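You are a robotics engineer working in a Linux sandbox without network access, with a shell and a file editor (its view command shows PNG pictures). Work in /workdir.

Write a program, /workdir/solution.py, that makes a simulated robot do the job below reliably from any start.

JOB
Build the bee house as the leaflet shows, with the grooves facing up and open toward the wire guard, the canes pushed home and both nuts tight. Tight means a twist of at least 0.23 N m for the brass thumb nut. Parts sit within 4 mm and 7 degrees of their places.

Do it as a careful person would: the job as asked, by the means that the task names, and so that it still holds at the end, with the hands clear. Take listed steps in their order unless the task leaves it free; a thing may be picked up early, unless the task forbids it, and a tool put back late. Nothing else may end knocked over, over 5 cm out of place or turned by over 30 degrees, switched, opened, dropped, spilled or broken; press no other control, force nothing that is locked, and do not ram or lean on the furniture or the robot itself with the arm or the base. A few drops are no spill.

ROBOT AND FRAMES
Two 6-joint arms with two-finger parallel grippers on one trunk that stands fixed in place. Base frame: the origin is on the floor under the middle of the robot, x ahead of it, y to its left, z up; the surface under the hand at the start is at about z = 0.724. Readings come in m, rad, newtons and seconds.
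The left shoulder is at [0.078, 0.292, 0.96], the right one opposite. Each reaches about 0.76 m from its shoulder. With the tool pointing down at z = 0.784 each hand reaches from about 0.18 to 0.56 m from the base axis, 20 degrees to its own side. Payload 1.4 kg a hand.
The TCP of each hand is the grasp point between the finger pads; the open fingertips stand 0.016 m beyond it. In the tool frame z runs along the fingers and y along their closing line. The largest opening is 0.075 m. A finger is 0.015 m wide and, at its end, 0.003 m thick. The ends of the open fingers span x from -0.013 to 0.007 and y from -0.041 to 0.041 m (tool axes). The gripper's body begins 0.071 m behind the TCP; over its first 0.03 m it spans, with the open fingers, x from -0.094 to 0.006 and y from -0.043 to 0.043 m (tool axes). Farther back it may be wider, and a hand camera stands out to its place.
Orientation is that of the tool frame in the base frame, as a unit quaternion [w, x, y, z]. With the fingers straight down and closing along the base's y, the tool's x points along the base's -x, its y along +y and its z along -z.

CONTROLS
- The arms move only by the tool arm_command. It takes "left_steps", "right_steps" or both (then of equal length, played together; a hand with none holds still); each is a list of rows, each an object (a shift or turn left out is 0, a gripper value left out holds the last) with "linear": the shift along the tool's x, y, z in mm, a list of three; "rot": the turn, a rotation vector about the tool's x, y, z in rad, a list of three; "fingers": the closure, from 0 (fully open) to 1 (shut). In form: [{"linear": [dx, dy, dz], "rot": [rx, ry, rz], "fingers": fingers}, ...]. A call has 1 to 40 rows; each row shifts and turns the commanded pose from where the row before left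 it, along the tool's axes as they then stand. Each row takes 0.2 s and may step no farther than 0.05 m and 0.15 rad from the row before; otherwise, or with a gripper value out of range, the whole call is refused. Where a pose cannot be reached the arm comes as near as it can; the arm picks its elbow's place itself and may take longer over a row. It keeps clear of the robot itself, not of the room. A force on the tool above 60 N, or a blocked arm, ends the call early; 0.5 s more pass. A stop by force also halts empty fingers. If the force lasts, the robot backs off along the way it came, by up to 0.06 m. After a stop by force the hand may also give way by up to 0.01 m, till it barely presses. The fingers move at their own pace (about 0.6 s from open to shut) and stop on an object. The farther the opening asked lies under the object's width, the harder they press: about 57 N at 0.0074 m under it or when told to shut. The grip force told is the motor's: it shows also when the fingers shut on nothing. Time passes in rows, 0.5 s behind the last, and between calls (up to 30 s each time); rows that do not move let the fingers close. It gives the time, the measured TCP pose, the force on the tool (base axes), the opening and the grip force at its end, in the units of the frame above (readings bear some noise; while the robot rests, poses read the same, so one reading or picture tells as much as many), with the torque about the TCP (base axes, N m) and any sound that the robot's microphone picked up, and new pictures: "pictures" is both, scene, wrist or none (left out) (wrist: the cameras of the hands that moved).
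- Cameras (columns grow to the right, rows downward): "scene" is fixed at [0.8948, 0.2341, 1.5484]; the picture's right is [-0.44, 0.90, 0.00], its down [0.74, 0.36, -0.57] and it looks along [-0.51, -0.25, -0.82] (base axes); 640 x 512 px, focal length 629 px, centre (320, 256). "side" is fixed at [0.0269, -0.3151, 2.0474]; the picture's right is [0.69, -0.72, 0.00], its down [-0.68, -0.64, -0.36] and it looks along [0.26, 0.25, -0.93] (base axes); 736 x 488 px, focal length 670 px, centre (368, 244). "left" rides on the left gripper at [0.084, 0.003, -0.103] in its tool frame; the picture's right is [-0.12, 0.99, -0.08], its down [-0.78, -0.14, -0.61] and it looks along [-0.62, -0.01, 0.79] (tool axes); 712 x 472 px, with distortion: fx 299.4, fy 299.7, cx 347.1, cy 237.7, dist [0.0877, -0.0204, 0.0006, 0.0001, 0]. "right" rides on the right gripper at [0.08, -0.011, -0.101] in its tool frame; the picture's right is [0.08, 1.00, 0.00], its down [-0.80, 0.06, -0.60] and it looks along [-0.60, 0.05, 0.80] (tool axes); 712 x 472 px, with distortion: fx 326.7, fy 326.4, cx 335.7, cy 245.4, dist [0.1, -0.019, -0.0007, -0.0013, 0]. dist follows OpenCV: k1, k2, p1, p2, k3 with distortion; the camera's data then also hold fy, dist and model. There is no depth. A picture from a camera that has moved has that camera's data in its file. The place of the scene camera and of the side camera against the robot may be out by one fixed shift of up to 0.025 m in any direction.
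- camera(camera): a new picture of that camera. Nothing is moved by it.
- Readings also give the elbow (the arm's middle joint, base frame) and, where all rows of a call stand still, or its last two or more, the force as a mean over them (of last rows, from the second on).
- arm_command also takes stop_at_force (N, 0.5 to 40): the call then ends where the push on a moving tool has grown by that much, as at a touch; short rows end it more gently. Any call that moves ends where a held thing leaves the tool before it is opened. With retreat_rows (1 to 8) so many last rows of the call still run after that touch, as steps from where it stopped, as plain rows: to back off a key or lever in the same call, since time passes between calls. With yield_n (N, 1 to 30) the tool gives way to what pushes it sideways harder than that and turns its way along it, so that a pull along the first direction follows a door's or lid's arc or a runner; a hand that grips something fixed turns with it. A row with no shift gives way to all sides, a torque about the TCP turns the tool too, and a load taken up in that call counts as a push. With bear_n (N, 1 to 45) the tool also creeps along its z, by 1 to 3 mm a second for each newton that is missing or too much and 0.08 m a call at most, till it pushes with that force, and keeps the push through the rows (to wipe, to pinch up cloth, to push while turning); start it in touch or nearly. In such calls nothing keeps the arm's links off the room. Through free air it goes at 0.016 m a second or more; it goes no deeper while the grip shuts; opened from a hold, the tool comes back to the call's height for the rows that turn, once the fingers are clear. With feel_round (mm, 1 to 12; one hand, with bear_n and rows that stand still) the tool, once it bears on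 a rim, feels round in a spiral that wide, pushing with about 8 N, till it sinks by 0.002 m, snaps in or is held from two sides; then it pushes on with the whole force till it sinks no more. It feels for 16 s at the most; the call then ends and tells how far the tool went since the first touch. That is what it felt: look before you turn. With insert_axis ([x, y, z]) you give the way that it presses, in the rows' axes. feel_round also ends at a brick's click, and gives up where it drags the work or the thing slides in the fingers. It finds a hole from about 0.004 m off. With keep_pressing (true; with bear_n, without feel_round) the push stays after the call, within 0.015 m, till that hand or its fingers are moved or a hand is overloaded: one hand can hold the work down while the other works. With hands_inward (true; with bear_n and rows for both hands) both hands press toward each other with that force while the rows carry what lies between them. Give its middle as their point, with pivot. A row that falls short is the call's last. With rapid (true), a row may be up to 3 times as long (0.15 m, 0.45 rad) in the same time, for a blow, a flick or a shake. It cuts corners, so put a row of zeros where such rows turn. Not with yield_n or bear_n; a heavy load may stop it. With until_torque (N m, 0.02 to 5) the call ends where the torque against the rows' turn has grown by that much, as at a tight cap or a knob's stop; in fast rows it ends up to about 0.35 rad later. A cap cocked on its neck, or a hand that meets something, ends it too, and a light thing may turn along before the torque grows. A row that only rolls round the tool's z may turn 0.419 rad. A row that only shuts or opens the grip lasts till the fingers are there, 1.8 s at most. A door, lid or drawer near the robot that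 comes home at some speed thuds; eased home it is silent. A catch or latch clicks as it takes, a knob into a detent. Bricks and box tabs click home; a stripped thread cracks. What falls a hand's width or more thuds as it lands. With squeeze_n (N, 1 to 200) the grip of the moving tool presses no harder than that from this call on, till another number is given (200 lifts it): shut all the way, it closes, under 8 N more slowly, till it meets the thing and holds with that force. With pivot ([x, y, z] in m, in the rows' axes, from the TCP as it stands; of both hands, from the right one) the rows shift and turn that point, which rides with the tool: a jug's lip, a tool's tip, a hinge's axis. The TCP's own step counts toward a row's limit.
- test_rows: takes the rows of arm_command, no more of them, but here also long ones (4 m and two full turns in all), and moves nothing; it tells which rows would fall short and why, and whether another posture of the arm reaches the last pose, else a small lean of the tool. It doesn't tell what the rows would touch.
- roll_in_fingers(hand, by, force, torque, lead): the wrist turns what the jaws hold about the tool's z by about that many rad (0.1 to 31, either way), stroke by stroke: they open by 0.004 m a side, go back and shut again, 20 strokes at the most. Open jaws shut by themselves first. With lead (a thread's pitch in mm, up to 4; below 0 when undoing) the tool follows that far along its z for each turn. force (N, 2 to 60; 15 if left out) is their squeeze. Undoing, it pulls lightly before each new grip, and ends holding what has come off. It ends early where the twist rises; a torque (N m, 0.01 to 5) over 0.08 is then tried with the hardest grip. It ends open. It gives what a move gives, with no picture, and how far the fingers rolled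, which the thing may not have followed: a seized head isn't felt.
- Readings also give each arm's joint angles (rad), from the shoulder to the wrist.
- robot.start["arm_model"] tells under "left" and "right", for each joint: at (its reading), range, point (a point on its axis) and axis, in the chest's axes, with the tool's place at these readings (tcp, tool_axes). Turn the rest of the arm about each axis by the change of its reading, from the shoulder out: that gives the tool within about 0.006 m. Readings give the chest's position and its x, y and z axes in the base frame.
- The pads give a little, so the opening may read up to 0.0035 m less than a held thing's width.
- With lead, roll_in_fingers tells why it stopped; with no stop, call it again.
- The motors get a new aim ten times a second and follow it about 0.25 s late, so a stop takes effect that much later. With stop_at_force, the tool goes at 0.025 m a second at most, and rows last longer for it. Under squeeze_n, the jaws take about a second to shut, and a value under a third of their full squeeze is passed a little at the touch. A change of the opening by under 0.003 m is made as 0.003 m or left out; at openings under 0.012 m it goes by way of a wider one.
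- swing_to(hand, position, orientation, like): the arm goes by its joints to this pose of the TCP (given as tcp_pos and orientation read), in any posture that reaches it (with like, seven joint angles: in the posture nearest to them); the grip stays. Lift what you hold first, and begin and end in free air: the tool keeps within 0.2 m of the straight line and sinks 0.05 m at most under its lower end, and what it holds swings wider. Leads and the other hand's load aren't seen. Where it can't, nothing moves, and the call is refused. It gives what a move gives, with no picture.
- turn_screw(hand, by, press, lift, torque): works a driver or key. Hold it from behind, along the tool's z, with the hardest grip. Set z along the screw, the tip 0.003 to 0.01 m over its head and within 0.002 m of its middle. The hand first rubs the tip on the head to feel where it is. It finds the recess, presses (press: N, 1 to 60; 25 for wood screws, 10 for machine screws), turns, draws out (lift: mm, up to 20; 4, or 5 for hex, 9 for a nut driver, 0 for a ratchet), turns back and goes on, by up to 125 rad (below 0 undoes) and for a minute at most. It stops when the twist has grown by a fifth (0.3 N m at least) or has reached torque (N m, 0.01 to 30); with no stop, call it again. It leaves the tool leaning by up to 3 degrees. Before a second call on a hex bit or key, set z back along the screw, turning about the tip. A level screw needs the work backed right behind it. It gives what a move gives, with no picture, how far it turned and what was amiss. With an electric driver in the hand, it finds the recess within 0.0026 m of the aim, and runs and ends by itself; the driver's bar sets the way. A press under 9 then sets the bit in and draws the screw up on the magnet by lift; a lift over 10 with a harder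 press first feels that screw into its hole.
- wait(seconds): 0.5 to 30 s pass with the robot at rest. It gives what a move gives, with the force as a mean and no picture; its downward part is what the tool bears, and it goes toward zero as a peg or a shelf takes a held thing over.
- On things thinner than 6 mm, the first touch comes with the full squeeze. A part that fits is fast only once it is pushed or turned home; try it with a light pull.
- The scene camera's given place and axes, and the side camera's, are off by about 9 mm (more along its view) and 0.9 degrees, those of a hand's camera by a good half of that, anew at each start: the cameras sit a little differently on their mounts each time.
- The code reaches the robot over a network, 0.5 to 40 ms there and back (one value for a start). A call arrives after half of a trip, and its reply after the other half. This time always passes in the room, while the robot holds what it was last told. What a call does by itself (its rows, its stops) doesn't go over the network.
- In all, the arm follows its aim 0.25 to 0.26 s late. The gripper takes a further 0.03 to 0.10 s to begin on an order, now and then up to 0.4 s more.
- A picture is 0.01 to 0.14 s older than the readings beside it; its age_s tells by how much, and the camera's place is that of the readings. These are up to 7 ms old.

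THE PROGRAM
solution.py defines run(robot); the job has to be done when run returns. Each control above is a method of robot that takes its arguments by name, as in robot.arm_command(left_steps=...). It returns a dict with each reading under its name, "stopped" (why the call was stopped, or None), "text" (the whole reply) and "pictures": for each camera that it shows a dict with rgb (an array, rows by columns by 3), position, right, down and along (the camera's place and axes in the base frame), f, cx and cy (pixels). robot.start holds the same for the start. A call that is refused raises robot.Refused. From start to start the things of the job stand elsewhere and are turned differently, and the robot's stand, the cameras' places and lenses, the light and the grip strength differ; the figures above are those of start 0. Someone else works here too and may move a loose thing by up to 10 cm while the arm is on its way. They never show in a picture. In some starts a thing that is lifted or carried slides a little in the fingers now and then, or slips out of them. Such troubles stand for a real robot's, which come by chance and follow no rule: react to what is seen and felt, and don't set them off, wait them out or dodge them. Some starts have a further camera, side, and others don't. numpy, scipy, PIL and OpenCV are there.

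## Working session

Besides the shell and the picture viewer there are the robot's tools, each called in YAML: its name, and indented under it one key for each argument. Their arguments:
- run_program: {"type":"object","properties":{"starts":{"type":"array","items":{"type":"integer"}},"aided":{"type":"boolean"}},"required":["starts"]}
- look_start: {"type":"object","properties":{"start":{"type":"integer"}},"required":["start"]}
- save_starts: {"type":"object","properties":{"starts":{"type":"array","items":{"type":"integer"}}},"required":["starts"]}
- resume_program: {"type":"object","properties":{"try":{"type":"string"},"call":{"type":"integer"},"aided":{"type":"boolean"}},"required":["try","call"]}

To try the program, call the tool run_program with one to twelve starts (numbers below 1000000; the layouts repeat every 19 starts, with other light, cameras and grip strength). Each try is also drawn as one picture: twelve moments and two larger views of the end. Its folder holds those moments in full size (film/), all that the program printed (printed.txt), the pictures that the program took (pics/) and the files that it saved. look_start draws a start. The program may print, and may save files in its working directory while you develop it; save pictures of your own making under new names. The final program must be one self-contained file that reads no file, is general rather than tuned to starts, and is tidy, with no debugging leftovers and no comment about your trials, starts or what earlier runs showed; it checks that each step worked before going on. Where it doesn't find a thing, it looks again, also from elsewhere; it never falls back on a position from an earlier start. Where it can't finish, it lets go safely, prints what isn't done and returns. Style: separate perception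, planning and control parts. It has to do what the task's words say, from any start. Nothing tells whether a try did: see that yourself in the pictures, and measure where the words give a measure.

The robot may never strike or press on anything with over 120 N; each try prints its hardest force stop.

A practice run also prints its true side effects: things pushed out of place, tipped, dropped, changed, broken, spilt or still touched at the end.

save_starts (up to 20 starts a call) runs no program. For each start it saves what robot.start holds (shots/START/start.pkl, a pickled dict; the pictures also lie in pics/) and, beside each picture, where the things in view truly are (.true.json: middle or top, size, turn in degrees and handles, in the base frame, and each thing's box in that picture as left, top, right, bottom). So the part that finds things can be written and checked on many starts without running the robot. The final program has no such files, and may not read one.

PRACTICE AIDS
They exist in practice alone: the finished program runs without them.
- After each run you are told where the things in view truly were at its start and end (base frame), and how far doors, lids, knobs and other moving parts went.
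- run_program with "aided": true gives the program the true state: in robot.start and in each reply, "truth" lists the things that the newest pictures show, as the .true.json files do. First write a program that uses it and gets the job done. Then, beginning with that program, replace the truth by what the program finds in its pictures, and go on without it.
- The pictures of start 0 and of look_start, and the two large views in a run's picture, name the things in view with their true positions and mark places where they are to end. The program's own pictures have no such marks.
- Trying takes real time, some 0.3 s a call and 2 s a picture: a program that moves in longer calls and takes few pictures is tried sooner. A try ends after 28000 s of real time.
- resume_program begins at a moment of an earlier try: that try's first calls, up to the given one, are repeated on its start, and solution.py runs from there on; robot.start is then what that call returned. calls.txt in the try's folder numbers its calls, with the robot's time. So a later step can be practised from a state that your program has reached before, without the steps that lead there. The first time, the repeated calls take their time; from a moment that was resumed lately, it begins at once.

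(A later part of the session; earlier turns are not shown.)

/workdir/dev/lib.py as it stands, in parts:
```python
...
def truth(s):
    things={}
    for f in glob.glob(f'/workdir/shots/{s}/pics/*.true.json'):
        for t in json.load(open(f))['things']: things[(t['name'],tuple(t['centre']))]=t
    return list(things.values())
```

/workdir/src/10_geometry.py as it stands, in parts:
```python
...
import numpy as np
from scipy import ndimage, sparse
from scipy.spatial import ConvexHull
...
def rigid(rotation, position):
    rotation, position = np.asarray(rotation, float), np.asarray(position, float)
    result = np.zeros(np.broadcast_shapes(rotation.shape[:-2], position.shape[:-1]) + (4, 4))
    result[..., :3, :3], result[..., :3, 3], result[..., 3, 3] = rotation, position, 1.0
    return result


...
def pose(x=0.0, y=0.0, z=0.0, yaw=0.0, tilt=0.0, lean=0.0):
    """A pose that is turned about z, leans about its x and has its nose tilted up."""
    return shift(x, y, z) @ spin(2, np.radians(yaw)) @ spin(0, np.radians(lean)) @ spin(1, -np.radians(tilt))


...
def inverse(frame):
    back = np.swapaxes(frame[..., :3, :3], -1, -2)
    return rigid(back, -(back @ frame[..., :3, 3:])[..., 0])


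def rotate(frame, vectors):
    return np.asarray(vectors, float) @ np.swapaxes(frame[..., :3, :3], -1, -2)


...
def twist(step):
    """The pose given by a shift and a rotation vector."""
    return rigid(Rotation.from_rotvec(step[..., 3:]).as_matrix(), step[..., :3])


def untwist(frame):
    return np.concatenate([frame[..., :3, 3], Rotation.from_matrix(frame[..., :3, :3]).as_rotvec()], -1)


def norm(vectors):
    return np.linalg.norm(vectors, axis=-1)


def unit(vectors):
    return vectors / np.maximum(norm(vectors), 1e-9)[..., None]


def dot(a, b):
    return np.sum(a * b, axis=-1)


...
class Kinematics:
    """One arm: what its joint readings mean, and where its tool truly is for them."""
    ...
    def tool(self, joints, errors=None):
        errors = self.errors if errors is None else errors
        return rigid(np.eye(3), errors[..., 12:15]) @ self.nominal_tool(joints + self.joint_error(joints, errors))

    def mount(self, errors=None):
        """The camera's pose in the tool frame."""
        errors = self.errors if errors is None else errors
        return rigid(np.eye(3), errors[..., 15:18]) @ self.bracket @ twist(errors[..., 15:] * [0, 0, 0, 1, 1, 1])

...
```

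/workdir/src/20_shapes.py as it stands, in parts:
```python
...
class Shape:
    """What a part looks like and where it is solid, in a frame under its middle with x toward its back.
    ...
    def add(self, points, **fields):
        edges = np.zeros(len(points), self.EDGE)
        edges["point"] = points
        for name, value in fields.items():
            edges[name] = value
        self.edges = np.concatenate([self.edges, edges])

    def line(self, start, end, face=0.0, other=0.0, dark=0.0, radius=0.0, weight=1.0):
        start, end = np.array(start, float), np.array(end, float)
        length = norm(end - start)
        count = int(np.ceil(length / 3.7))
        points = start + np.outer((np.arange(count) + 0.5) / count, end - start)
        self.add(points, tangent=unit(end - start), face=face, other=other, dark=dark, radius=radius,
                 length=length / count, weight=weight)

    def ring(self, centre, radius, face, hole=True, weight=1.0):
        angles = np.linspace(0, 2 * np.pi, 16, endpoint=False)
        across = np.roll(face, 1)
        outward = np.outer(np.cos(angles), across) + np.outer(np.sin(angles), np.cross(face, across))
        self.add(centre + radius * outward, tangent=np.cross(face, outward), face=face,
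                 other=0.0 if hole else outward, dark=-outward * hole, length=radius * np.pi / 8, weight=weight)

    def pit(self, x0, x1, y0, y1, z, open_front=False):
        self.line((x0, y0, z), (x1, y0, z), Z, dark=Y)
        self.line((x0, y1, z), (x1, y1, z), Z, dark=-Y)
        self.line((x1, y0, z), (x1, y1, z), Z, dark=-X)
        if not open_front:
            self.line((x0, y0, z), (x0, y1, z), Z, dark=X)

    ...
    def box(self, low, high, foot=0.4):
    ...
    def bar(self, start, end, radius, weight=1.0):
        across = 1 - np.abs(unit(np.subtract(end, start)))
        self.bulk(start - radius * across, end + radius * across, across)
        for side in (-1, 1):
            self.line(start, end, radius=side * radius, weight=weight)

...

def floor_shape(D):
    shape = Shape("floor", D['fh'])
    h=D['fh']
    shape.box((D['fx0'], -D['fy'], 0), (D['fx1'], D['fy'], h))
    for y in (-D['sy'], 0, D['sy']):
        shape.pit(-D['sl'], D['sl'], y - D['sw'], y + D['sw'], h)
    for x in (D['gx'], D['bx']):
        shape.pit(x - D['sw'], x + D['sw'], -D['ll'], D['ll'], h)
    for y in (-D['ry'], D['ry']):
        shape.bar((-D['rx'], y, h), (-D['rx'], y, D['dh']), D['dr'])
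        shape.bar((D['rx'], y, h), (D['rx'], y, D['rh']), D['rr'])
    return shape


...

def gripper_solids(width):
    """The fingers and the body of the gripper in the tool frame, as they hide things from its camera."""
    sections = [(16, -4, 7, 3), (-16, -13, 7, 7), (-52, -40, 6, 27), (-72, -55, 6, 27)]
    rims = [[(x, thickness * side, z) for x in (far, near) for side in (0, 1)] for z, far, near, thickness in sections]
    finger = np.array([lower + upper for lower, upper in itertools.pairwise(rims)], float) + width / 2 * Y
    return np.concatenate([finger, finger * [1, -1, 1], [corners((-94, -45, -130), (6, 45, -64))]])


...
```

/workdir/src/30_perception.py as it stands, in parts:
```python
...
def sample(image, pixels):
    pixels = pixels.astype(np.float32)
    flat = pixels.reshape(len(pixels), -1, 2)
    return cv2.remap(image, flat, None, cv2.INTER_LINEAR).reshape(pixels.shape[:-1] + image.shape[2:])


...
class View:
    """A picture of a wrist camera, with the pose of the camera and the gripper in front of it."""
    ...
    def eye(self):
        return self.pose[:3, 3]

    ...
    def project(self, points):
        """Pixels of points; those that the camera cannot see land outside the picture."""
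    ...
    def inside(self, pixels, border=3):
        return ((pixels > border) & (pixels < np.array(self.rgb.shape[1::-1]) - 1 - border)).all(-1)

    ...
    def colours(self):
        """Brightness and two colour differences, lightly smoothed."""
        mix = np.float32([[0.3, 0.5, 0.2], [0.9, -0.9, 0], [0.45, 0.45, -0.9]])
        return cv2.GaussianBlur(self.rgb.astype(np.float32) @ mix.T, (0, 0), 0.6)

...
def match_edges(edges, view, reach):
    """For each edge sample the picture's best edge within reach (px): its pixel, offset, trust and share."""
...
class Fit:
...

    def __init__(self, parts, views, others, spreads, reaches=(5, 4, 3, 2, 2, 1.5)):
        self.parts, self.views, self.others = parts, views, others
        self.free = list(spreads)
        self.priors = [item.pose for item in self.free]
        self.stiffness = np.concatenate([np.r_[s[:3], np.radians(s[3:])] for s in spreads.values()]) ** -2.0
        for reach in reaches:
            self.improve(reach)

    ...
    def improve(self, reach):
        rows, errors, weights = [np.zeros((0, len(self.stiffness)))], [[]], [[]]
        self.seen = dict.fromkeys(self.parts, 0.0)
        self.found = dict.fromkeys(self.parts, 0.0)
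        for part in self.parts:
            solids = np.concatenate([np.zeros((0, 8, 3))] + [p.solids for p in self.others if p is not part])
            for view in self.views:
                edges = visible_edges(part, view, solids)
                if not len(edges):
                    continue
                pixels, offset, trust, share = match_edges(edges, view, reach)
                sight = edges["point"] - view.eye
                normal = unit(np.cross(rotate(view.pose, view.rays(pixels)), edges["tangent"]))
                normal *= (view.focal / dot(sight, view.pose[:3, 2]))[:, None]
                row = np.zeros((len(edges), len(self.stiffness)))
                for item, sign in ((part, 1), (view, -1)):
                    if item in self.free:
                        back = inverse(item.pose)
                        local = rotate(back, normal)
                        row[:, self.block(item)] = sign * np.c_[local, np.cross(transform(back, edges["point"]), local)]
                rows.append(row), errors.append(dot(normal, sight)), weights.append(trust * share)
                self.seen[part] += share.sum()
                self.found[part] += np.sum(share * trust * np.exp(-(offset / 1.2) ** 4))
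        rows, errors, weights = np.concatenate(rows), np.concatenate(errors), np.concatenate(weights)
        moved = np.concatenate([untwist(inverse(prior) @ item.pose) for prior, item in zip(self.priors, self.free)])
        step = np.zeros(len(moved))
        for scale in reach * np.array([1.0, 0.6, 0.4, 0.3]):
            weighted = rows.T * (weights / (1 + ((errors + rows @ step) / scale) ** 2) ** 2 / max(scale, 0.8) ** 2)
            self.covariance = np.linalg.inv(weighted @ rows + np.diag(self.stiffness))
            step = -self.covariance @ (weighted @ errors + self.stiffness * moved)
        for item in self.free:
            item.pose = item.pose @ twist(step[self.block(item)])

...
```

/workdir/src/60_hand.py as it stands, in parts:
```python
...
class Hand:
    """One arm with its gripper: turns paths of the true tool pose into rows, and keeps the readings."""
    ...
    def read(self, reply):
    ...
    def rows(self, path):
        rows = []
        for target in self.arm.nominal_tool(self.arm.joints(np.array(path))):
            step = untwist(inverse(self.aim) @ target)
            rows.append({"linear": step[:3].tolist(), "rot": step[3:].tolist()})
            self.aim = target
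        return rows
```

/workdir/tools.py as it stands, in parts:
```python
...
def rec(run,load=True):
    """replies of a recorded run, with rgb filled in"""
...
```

View /workdir/tmp/a.png

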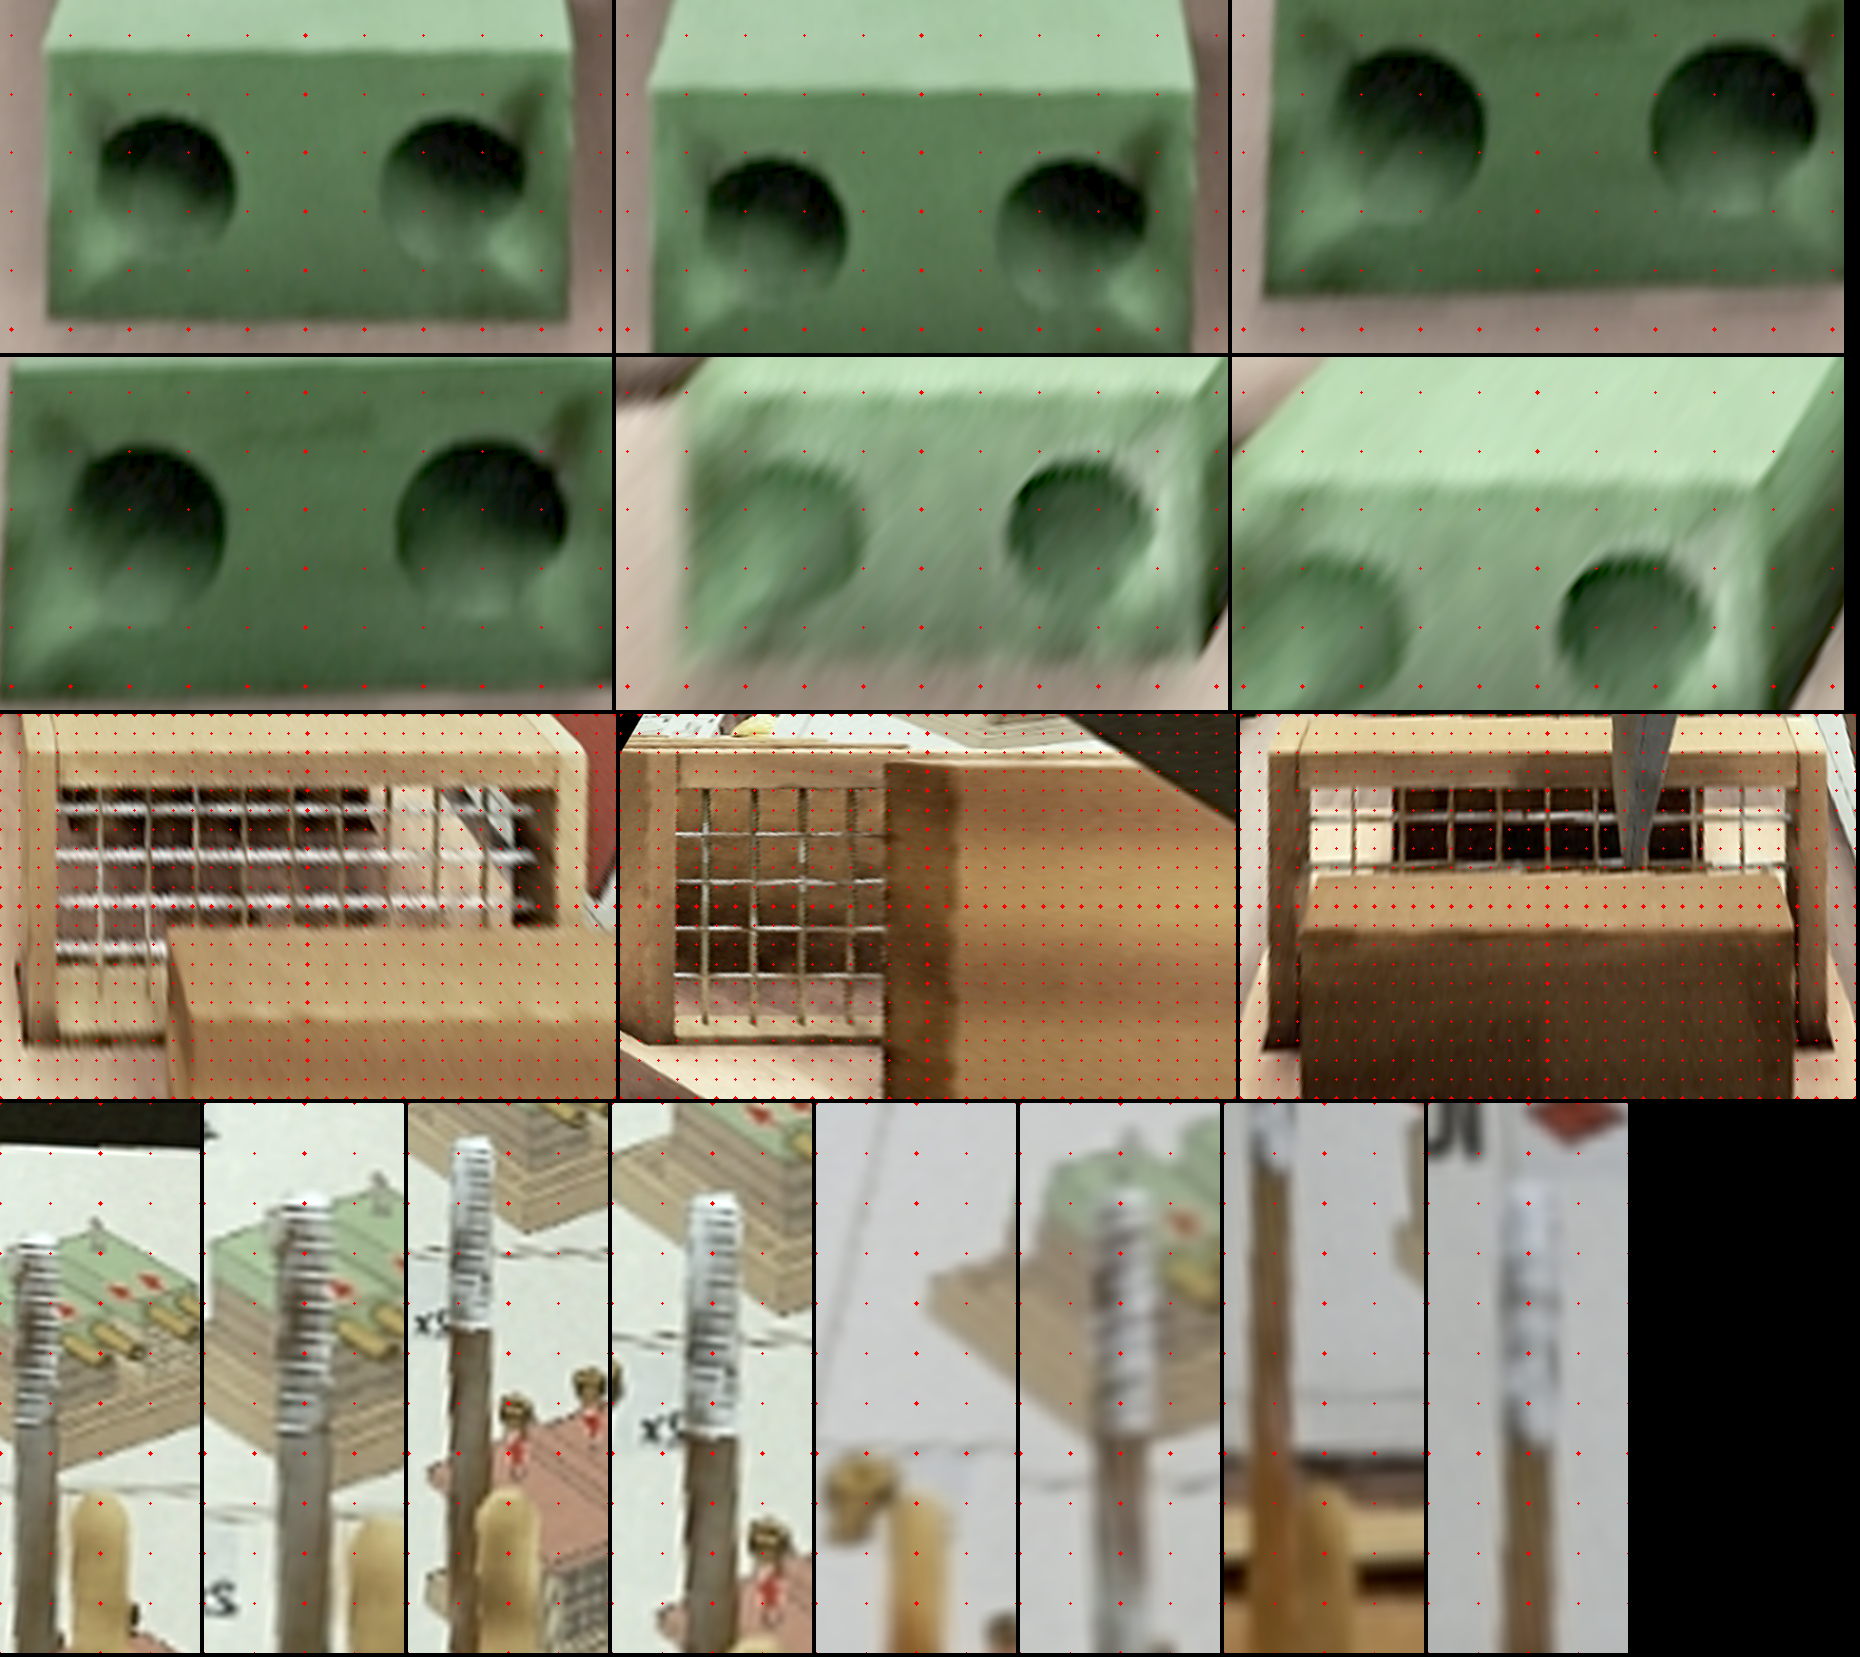

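```bash
cd /workdir; cp src/20_shapes.py tmp/shapes_param.py; python3 - <<'E'
s=open('src/20_shapes.py').read()
a=s.index('def floor_shape');b=s.index('def gripper_solids')
s=s[:a]+'''DECK, DOWEL_TOP, ROD_TOP, ROD_X, ROD_Y = 26.0, 96.0, 126.0, 25.0, 34.5
SIDE_SLOT, FRONT_SLOT, BACK_SLOT = 69.0, -64.0, 58.0
BORE_Y, BORE_Z = 12.4, 12.0


def floor_shape():
    shape = Shape("floor", DECK)
    shape.box((-78, -83, 0), (71, 83, DECK))
    for y in (-SIDE_SLOT, 0, SIDE_SLOT):
        shape.pit(-50.3, 50.3, y - 4.3, y + 4.3, DECK)
    for x in (FRONT_SLOT, BACK_SLOT):
        shape.pit(x - 4.3, x + 4.3, -73.3, 73.3, DECK)
    for y in (-ROD_Y, ROD_Y):
        shape.bar((-ROD_X, y, DECK), (-ROD_X, y, DOWEL_TOP - 2), 2.95)
        shape.bar((ROD_X, y, DECK), (ROD_X, y, ROD_TOP - 24), 2.5)
        shape.bar((ROD_X, y, ROD_TOP - 24), (ROD_X, y, ROD_TOP), 2.9)
    return shape


def layer_shape(name, height, grooves=()):
    shape = Shape(name, height)
    shape.box((-49.9, -22.45, 0), (49.9, 22.45, height))
    for x in (-ROD_X, ROD_X):
        shape.ring((x, 0, height), 3.4, Z, weight=2.0)
    for (inner, outer, end), side in itertools.product(grooves, (-1, 1)):
        shape.pit(-49.9, end, *sorted((side * inner, side * outer)), height, open_front=True)
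    if grooves:
        point = shape.edges["point"]
        gaps = [(np.abs(point[:, 1]) > inner - 1) & (np.abs(point[:, 1]) < outer + 1) for inner, outer, _ in grooves]
        shape.edges = shape.edges[~(np.any(gaps, 0) & (point[:, 0] < -49.8) & (point[:, 2] == height))]
    return shape


def wall_shape(name, half_length, wired=False):
    shape = Shape(name, 90.0, symmetry=2)
    shape.box((-half_length, -3.85, 0.2), (half_length, 3.85, 89.8), foot=1.0)
    if wired:
        for side in (-1, 1):
            shape.line((-63, 4 * side, 81), (63, 4 * side, 81), side * Y)
            for x in (-64, 64):
                shape.line((x, 4 * side, 20), (x, 4 * side, 80), side * Y)
    return shape


def cane_shape():
    shape = Shape("cane", 0.0, symmetry=2)
    shape.bar((-49, 0, 0), (49, 0, 0), 6.0)
    for end in (-1, 1):
        shape.ring((end * 49.5, 0, 0), 5.9, end * X, hole=False, weight=0.7)
        shape.ring((end * 50, 0, 0), 4.0, end * X)
    return shape


def roof_shape():
    shape = Shape("roof", 12.0)
    shape.box((-81.9, -82, 0), (70.1, 82, 12))
    shape.box((-81.4, -8.6, 12), (69.4, 8.6, 26.2))
    for y in (-ROD_Y, ROD_Y):
        shape.ring((ROD_X, y, 12), 3.4, Z, weight=4.0)
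    return shape


def nut_shape():
    shape = Shape("nut", 26.2, symmetry=0)
    shape.bar((0, 0, 0), (0, 0, 15.8), 8.0)
    shape.bar((0, 0, 15.8), (0, 0, 26.2), 11.8)
    shape.ring((0, 0, 26.2), 11.7, Z, hole=False)
    shape.ring((0, 0, 26.2), 2.95, Z, weight=2.0)
    shape.ring((0, 0, 15.8), 11.8, -Z, hole=False, weight=0.6)
    shape.ring((0, 0, 0), 8.0, -Z, hole=False, weight=0.4)
    return shape


def plate_shape(name, half_length, half_width, height):
    shape = Shape(name, height, symmetry=2)
    shape.box((-half_length, -half_width, 0), (half_length, half_width, height))
    return shape


RACK_SLOTS, RACK_BOTTOM, CANE_HEIGHT = (-56.0, -28.0, 0.0, 28.0, 56.0), 5.7, 12.0


def loaded_rack_shape():
    shape = plate_shape("loaded wall rack", 82, 68, 20)
    shape.level = RACK_BOTTOM + 90
    for y, half_length in zip(RACK_SLOTS, (49.5, 72.7, 49.5, 72.7, 49.5)):
        shape.box((-half_length, y - 3.85, 20), (half_length, y + 3.85, shape.level))
    return shape


FLOOR, ROOF, CANE, NUT = floor_shape(), roof_shape(), cane_shape(), nut_shape()
PALE_TRAY = layer_shape("pale tray", 16.0, [(8.15, 16.9, 40.1)])
DARK_TRAY = layer_shape("dark tray", 16.0, [(6.15, 10.85, 40.6), (14.15, 18.85, 40.6)])
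BLOCK = layer_shape("cane block", 24.0)
SHORT_WALL, LONG_WALL = wall_shape("short wall", 49.6), wall_shape("long wall", 72.7)
GUARD = wall_shape("wire guard", 72.7, wired=True)
WALL_RACK, LOADED_RACK = plate_shape("wall rack", 82, 68, 20), loaded_rack_shape()
CANE_RACK = plate_shape("cane rack", 30, 70, 5.5)


'''+s[b:]
open('src/20_shapes.py','w').write(s)
s=open('src/30_perception.py').read()
s=s.replace("reaches=(5, 4, 3, 2, 2, 1.5)","reaches=(4, 3, 2, 1, 0.5, 0.5)")
s=s.replace("rows, errors, weights = [np.zeros((0, len(self.stiffness)))], [[]], [[]]","table = [np.zeros((0, len(self.stiffness) + 3))]")
s=s.replace("""                pixels, offset, trust, share = match_edges(edges, view, reach)
                sight = edges["point"] - view.eye
""","""                sight = edges["point"] - view.eye
                span = np.clip(np.ceil(2 * reach * view.focal / np.median(norm(sight))) / 2, 1.5, 16)
                pixels, offset, trust, share = match_edges(edges, view, span)
""")
s=s.replace("rows.append(row), errors.append(dot(normal, sight)), weights.append(trust * share)","table.append(np.column_stack([row, dot(normal, sight), trust * share, np.full(len(row), span)]))")
s=s.replace("rows, errors, weights = np.concatenate(rows), np.concatenate(errors), np.concatenate(weights)","table = np.concatenate(table)\n        rows, (errors, weights, spans) = table[:, :-3], table[:, -3:].T")
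s=s.replace("""        for scale in reach * np.array([1.0, 0.6, 0.4, 0.3]):
            weighted = rows.T * (weights / (1 + ((errors + rows @ step) / scale) ** 2) ** 2 / max(scale, 0.8) ** 2)
""","""        for scale in np.outer([1.0, 0.6, 0.4, 0.35], spans):
            weighted = rows.T * (weights / (1 + ((errors + rows @ step) / scale) ** 2) ** 2 / np.maximum(scale, 0.8) ** 2)
""")
s+='''

class EdgeMap:
    """The edges of some views, drawn onto one level plane; shapes are searched for in it."""

    CELL, RIM = 1.5, 85

    def __init__(self, views, height, low, high):
        self.origin = np.asarray(low, float)
        self.size = np.ceil((np.asarray(high) - low) / self.CELL).astype(int)
        cells = np.mgrid[-self.RIM:self.size[0] + self.RIM, -self.RIM:self.size[1] + self.RIM]
        points = np.dstack([*(cells * self.CELL + self.origin[:, None, None]), np.full(cells.shape[1:], height)])
        total = np.zeros(points.shape[:2] + (4,), np.float32)
        weight = np.zeros(points.shape[:2], np.float32)
        for view in views:
            pixels = view.project(points)
            sight = view.eye - points
            sharp = np.minimum(view.focal * np.maximum(sight[..., 2], 0) / dot(sight, sight), 0.8) ** 2
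            usable = view.inside(pixels) & (sample(view.clear, pixels) > 0)
            share = (sharp * cv2.erode(usable.astype(np.uint8), np.ones((3, 3)))).astype(np.float32)
            total += share[..., None] * self.edge_field(sample(view.colours, pixels))
            weight += share
        field = total / (weight + 0.15)[..., None]
        angles = np.radians(np.arange(24) * 15.0)
        plain = [field[..., 0] * np.cos(2 * a) + field[..., 1] * np.sin(2 * a) for a in angles[:12]]
        signed = [0.4 * plain[i % 12] - 0.8 * (field[..., 2] * np.cos(a) + field[..., 3] * np.sin(a))
                  for i, a in enumerate(angles)]
        self.layers = np.round(60 * np.array(plain + signed)).astype(np.int16)

    @staticmethod
    def edge_field(colours):
        """Edge direction (as a doubled angle) and brightness slope, both levelling off at strong edges."""
        scale = 1 / (8 * (cv2.blur(colours[..., 0], (3, 3)) + 40))[..., None]
        dx, dy = cv2.Sobel(colours, -1, 0, 1) * scale, cv2.Sobel(colours, -1, 1, 0) * scale
        xx, xy, yy = dot(dx, dx), dot(dx, dy), dot(dy, dy)
        energy = xx + yy + 0.045 ** 2
        return np.dstack([(xx - yy) / energy, 2 * xy / energy, dx[..., 0] / energy ** 0.5, dy[..., 0] / energy ** 0.5])

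    def search(self, shape, count, yaws=None):
        """The likeliest places (x, y, yaw, score) of a shape whose level lies in this plane."""
        edges = shape.edges
        edges = edges[(np.abs(edges["point"][:, 2] - shape.level) < 1) & (np.abs(edges["tangent"][:, 2]) < 0.1)]
        share = np.cumsum(edges["weight"] * edges["length"])
        edges = edges[np.searchsorted(share, (np.arange(140) + 0.5) / 140 * share[-1])]
        signed = edges["dark"].any(1)
        across = np.where(signed[:, None], edges["dark"], np.cross(edges["tangent"], Z))
        points = edges["point"] + edges["radius"][:, None] * across
        facing = np.degrees(np.arctan2(across[:, 1], across[:, 0]))
        if yaws is None:
            yaws = np.arange(0, 360 / shape.symmetry, 170 / norm(points[:, :2]).max()) if shape.symmetry else [0.0]
        best, best_yaw = np.zeros(self.size, np.int16), np.zeros(self.size, np.float32)
        for yaw in yaws:
            cells = np.round(rotate(pose(yaw=yaw), points)[:, :2] / self.CELL).astype(int) + self.RIM
            sector = np.round((facing + yaw) / 15).astype(int)
            score = np.zeros(self.size, np.int16)
            for (i, j), layer in zip(cells, np.where(signed, 12 + sector % 24, sector % 12)):
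                score += self.layers[layer, i:i + self.size[0], j:j + self.size[1]]
            best_yaw[score > best] = yaw
            np.maximum(best, score, out=best)
        peaks = np.argwhere((best == ndimage.maximum_filter(best, 9)) & (best > 0))
        peaks = peaks[np.argsort(-best[tuple(peaks.T)])[:count]]
        return [(*(self.origin + self.CELL * peak), best_yaw[tuple(peak)], best[tuple(peak)] / 8400) for peak in peaks]
'''
open('src/30_perception.py','w').write(s)
E
cat > src/35_calibration.py <<'E'


# =============================================================================
# Perception: calibration of both arms from the room's texture
# =============================================================================

def feature_tracks(views):
    """Points seen in three or more views, each as a list of (view number, ray)."""
    sift = cv2.SIFT_create(nfeatures=1800, contrastThreshold=0.012, enable_precise_upscale=True)
    features = []
    for view in views:
        grey = cv2.cvtColor(view.rgb, cv2.COLOR_RGB2GRAY)
        keys, codes = sift.detectAndCompute(grey, cv2.erode(view.clear * (grey > 25), np.ones((7, 7))))
        features.append((view.rays([key.pt for key in keys]), np.sqrt(codes / codes.sum(1, keepdims=True))))
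    groups = {}
    for i, j in itertools.combinations(range(len(views)), 2):
        (rays_i, codes_i), (rays_j, codes_j) = features[i], features[j]
        likeness = codes_i @ codes_j.T
        partner, rival = likeness.argmax(1), likeness.argmax(0)
        second, first = np.partition(likeness, -2, axis=1)[:, -2:].T
        own = np.flatnonzero((1 - first < 0.6 * (1 - second)) & (rival[partner] == np.arange(len(partner))))
        plane = unit(np.cross(views[i].eye - views[j].eye, rotate(views[i].pose, rays_i[own])))
        own = own[np.abs(dot(plane, unit(rotate(views[j].pose, rays_j[partner[own]])))) < 0.25]
        if len(own) < 15:
            continue
        _, agree = cv2.findEssentialMat(rays_i[own, :2], rays_j[partner[own], :2], np.eye(3), cv2.USAC_MAGSAC,
                                        0.999, 0.003)
        if agree is None or agree.sum() < 13:
            continue
        for a in own[agree[:, 0] > 0]:
            ends = (i, a), (j, partner[a])
            group = frozenset().union(*(groups.get(end, {end}) for end in ends))
            groups.update(dict.fromkeys(group, group))
    return [[(i, features[i][0][a]) for i, a in sorted(group)] for group in dict.fromkeys(groups.values())
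            if 3 <= len(group) == len({i for i, _ in group})]


def triangulate(eyes, rays):
    across = np.eye(3) - rays[:, :, None] * rays[:, None, :]
    return np.linalg.solve(across.sum(0) + 1e-9 * np.eye(3), np.einsum("nij,nj->i", across, eyes))


class Calibration:
    """Bundle adjustment over the arms' errors, each camera pose, the table's height and the room's points."""

    JITTER = np.r_[0.7, 0.7, 0.7, 0.002, 0.002, 0.002]

    def __init__(self, views):
        self.views = views
        self.arms = list(dict.fromkeys(view.arm for view in views))
        for arm in self.arms:
            brackets = np.array([view.bracket for view in views if view.arm is arm])
            arm.bracket = rigid(Rotation.from_matrix(brackets[:, :3, :3]).mean().as_matrix(), brackets[:, :3, 3].mean(0))
        self.spread = np.concatenate([arm.SPREAD for arm in self.arms] + [self.JITTER] * len(views) + [[30.0]])
        self.usual = np.concatenate([arm.USUAL for arm in self.arms] + [np.zeros(6 * len(views)), [720.0]])
        self.state = self.usual.copy()
        self.gather_points()
        for scale in (20, 12, 8, 5, 3, 2, 1.5, 1, 1):
            self.improve(scale)
        near = self.points[self.over_table() & (np.abs(self.points[:, 2] - 720) < 40), 2]
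        self.state[-1] = near[np.argmax((np.abs(near - near[:, None]) < 2).sum(1))]
        for scale in (2, 1.5, 1, 0.7, 0.7, 0.7):
            self.improve(scale, level=True)
        for arm, errors in zip(self.arms, self.arm_errors(self.state)):
            arm.errors = errors
        for view, frame in zip(views, self.cameras(self.state)):
            view.pose = frame
        self.table = self.state[-1]

    def arm_errors(self, state):
        return np.split(state[..., :len(self.arms) * len(Kinematics.USUAL)], len(self.arms), -1)

    def cameras(self, state):
        errors = dict(zip(self.arms, self.arm_errors(state)))
        jitters = np.split(state[..., -1 - 6 * len(self.views):-1], len(self.views), -1)
        return np.array([view.arm.tool(view.joints, errors[view.arm]) @ view.arm.mount(errors[view.arm]) @ twist(jitter)
                         for view, jitter in zip(self.views, jitters)])

    def gather_points(self):
        points, sightings = [], []
        for track in feature_tracks(self.views):
            eyes = np.array([self.views[i].eye for i, _ in track])
            rays = unit(np.array([rotate(self.views[i].pose, ray) for i, ray in track]))
            point = triangulate(eyes, rays)
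            if dot(unit(point - eyes), rays).min() > 0.99 and 60 < norm(point - eyes).min() < 2500:
                sightings += [(i, len(points), *ray[:2]) for i, ray in track]
                points.append(point)
        sightings = np.array(sightings)
        self.points, self.rays = np.array(points), sightings[:, 2:]
        self.view_of, self.point_of = sightings[:, :2].T.astype(int)

    def over_table(self):
        return (np.abs(self.points[:, :2] - [450, 0]) < [350, 600]).all(1)

    def improve(self, scale, level=False):
        cameras, count = self.cameras(self.state), len(self.points)
        nudged = self.cameras(self.state + np.diag(self.spread) * 1e-3)
        slopes = np.array([untwist(inverse(camera) @ near).T * 1e3 for camera, near in zip(cameras, nudged)])
        back = inverse(cameras)[self.view_of]
        local = np.einsum("nij,nj->ni", back[:, :3, :3], self.points[self.point_of]) + back[:, :3, 3]
        depth = np.maximum(local[:, 2], 20)[:, None]
        error = 320 * (local[:, :2] / depth - self.rays)
        self.misfit = norm(error)
        root = 1 / (0.5 * np.hypot(1, self.misfit / scale))[:, None]
        by_local = np.dstack([np.eye(2) + 0 * error[..., None], -local[:, :2] / depth]) * (320 * root / depth)[..., None]
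        by_point = by_local @ back[:, :3, :3]
        by_camera = np.dstack([-by_local, np.cross(by_local, local[:, None])])
        own = np.zeros((len(cameras), 6, 7))
        np.add.at(own, self.view_of, by_camera.mT @ np.dstack([by_camera, error * root]))
        point = np.tile(np.c_[np.eye(3) / 200 ** 2, np.zeros(3)], (count, 1, 1))
        np.add.at(point, self.point_of, by_point.mT @ np.dstack([by_point, error * root]))
        link = np.zeros((count, 3, len(cameras), 6))
        link[self.point_of, :, self.view_of] = by_point.mT @ by_camera
        link = link.reshape(count, 3, -1) @ slopes.reshape(-1, len(self.state))
        normal = np.sum(slopes.mT @ own[..., :6] @ slopes, 0) + np.eye(len(self.state))
        gradient = np.sum(slopes.mT @ own[..., 6:], 0)[:, 0] + (self.state - self.usual) / self.spread
        if level:
            rise = self.points[:, 2] - self.state[-1]
            weight = self.over_table() / (1 + (rise / (1.5 * scale)) ** 2) ** 2
            point[:, 2, 2:] += np.c_[weight, weight * rise]
            link[:, 2, -1] -= weight * self.spread[-1]
            normal[-1, -1] += weight.sum() * self.spread[-1] ** 2
            gradient[-1] -= weight @ rise * self.spread[-1]
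        solved = np.linalg.solve(point[..., :3], np.dstack([link, point[..., 3]]))
        reduced = link.reshape(3 * count, -1).T @ solved.reshape(3 * count, -1)
        step = -np.linalg.solve(normal - reduced[:, :-1], gradient - reduced[:, -1])
        self.state = self.state + step * self.spread
        self.points = self.points - solved @ np.r_[step, 1.0]
E
sed -i 's/from scipy import ndimage, sparse/from scipy import ndimage/' src/10_geometry.py
cat >> dev/lib.py <<'E'
class FakeRobot:
    def __init__(s,start): s.start=start
def load_views(run,n=99):
    L=tools.rec(run);R=FakeRobot(L[0][2]);H={s:Hand(R,s) for s in ('left','right')};V=[]
    for name,kw,r in L[:n+1]:
        for s,h in H.items():
            if s+'_tcp_pos' in r: h.read(r)
            if s in (r.get('pictures') or {}): V.append(View(r['pictures'][s],h.arm,h.joints,h.width))
    return H,V
E
cat > tmp/c1.py <<'E'
exec(open('dev/lib.py').read())
for run in sys.argv[1:]:
    H,V=load_views(run);t=time.time()
    C=Calibration(V);print(run,'time',round(time.time()-t,1),'points',len(C.points),'median',np.median(C.misfit).round(2),'table',C.table.round(1),truth(int(run.split('start')[1]))[0]['foot_top_z'][0])
    print(np.bincount(C.view_of,C.misfit<1).astype(int))
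    for a in C.arms: print((a.errors*np.r_[[1000]*12,[1]*6,[1000]*3]).round(1))
    print((C.state[42:-1].reshape(-1,6)*[1,1,1,1000,1000,1000]).T.round(1))
E
./py tmp/c1.py 009_start2 009_start9 009_start10
```

```text
009_start2 time 4.7 points 960 median 0.15 table 715.3 0.719
[300 237 180  69  87 168 256  82  76  50 330 229  28 153 208  89 270 150 239 217]
[ -4.6   1.6   3.9  20.5 -15.3  12.5   0.    0.8   1.4  10.3  14.5  -0.   -0.3   2.3  -0.1   2.   -2.8   0.2  -2.9   0.8   0.8]
[-11.    8.3  -0.7  37.6 -27.   35.7   0.    0.6   1.5  10.1  32.9  -0.    0.3  -2.3   0.2  -0.2  -2.3  -1.1  -3.1  -2.3   0.7]
[[ 0.2  0.3  0.2  0.  -0.6  0.1  0.  -0.7 -0.9 -0.1  0.6 -0.4 -0.4  0.3  0.  -0.1  0.7  0.2 -0.7  0.9]
 [ 0.2 -0.2  0.  -0.3 -0.3  0.1 -0.   0.1 -0.3 -0.1 -0.1  0.2  0.3 -0.1  0.3  0.5 -0.2  0.2  0.3 -0.6]
 [-0.1 -0.3  0.3 -0.3 -0.7  0.2  0.3 -0.1 -0.1 -0.1  0.1  0.2  0.1  0.   0.1  0.2 -0.   0.1  0.3 -0.2]
 [ 1.3 -1.4 -0.2  1.2  0.1  0.5 -1.   0.1  0.1  1.4  1.2 -2.3 -0.2  0.4 -0.7  0.3 -1.   0.4  0.3 -1.2]
 [ 0.3 -1.3  0.5  1.3 -1.3  0.8 -0.2 -0.3  0.5 -0.2  1.9 -0.7 -0.6  1.1 -1.6 -3.1  0.7  0.7 -0.6  2. ]
 [-1.4 -1.9 -1.9  0.3 -0.9  0.7  2.8  1.9  2.  -0.9 -0.5  0.2  0.2 -1.2  0.9 -0.4 -1.   0.6 -0.9  1.7]]
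009_start9 time 4.8 points 1214 median 0.12 table 718.6 0.717
[396 177 392  86 270  30 372 119 171  96 527 124   5 200 437 128 367 169 228 195]
[ -7.2   5.   -1.2  44.7   2.3 -21.6   0.    0.6   1.4  10.5  24.9   0.    0.5   0.2  -0.2   1.8   1.6  -3.8  -1.5   4.6   4.7]
[  5.9   8.8 -10.5  31.9 -10.6   3.7   0.    0.6   1.3   9.5  24.1  -0.   -0.5  -0.2   0.2  -0.4  -3.1   0.1   5.5  -4.2  -2.4]
[[-0.  -0.1 -0.3 -0.  -0.2 -0.1  0.2 -0.2 -0.3 -0.4  0.1 -0.4 -0.3  1.2  0.4 -0.6  0.6  0.4 -0.5  0.5]
 [ 0.5 -0.4 -0.  -0.3 -0.2  0.2  0.1 -0.  -0.   0.4 -0.1  0.7 -0.3 -0.4 -0.3  0.2  0.4  0.1  0.1 -0.4]
 [ 0.  -0.4  0.2 -0.5 -0.3  0.3  0.4 -0.1 -0.5 -0.3 -0.4  0.1  0.2 -0.2  0.   0.8  0.1 -0.2  0.7 -0.2]
 [-0.2 -0.4 -2.3 -0.8  0.2  1.1 -0.5  0.2  3.7 -0.   0.8 -1.4  1.  -0.9 -1.5  1.8 -1.2 -0.1  1.2 -0.1]
 [-0.1  0.1 -0.2  1.5 -1.9  0.5 -0.1 -2.5 -0.   0.6  0.6  0.2 -0.1  0.6 -0.1 -0.9  2.5  1.6 -1.5 -0.7]
 [ 1.3 -0.3  2.  -2.   0.8 -3.8  1.6  1.7 -0.7 -1.1 -0.6  4.1 -0.8  1.8  0.4 -1.2 -3.4 -1.6  1.8  0.4]]
009_start10 time 4.7 points 796 median 0.17 table 716.0 0.718
[280 120 106  38  60  26 231  91  70  69 344  84   0 163 246  97 238 179 216 205]
[ -1.2  13.6  -3.   36.7  10.8 -63.    0.    0.7   1.2  10.   20.9   0.    0.6  -1.6   0.1  -3.3   3.4   4.4   4.    0.1   1.8]
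[14.6 10.6 -4.2 19.1 29.6  6.2  0.   0.6  1.3  8.4 19.3 -0.  -0.6  1.6 -0.1 -1.3  1.   2.  -2.3 -5.9 -5. ]
[[-0.3  0.   0.5  0.2 -1.  -0.1 -0.1 -0.8 -0.3 -0.   1.  -0.   0.   0.6 -0.2 -0.4  0.4  0.5 -0.6  0.7]
 [-0.1 -0.   0.2 -0.2 -0.4  0.4 -0.2  0.1 -0.2 -0.1 -0.2  0.   0.   0.3  0.2 -0.5  0.5 -0.   0.2 -0.2]
 [ 0.3 -0.1  0.4 -0.1 -0.1 -0.3  0.2 -0.  -0.4  0.2 -0.7  0.2  0.  -0.8  0.3  0.5  0.1  0.   0.7 -0.2]
 [ 0.4  0.4 -1.1  1.3  1.3 -0.7 -0.7  0.2  0.8  0.6  1.1 -1.3  0.   0.2  0.6  0.1 -2.   0.2  0.3 -1.4]
 [ 1.  -0.2  1.5  0.4 -2.4  0.7 -0.2 -1.3 -1.3  1.5  0.3 -0.8  0.   0.5 -0.5 -1.9  1.6 -0.4 -1.6  2.5]
 [ 0.4 -0.6 -1.7  0.5 -0.  -1.8  2.8  2.1  1.9 -1.5 -1.8  1.5  0.  -0.1  1.1 -0.5 -2.5  0.5  0.3 -0.9]]
```

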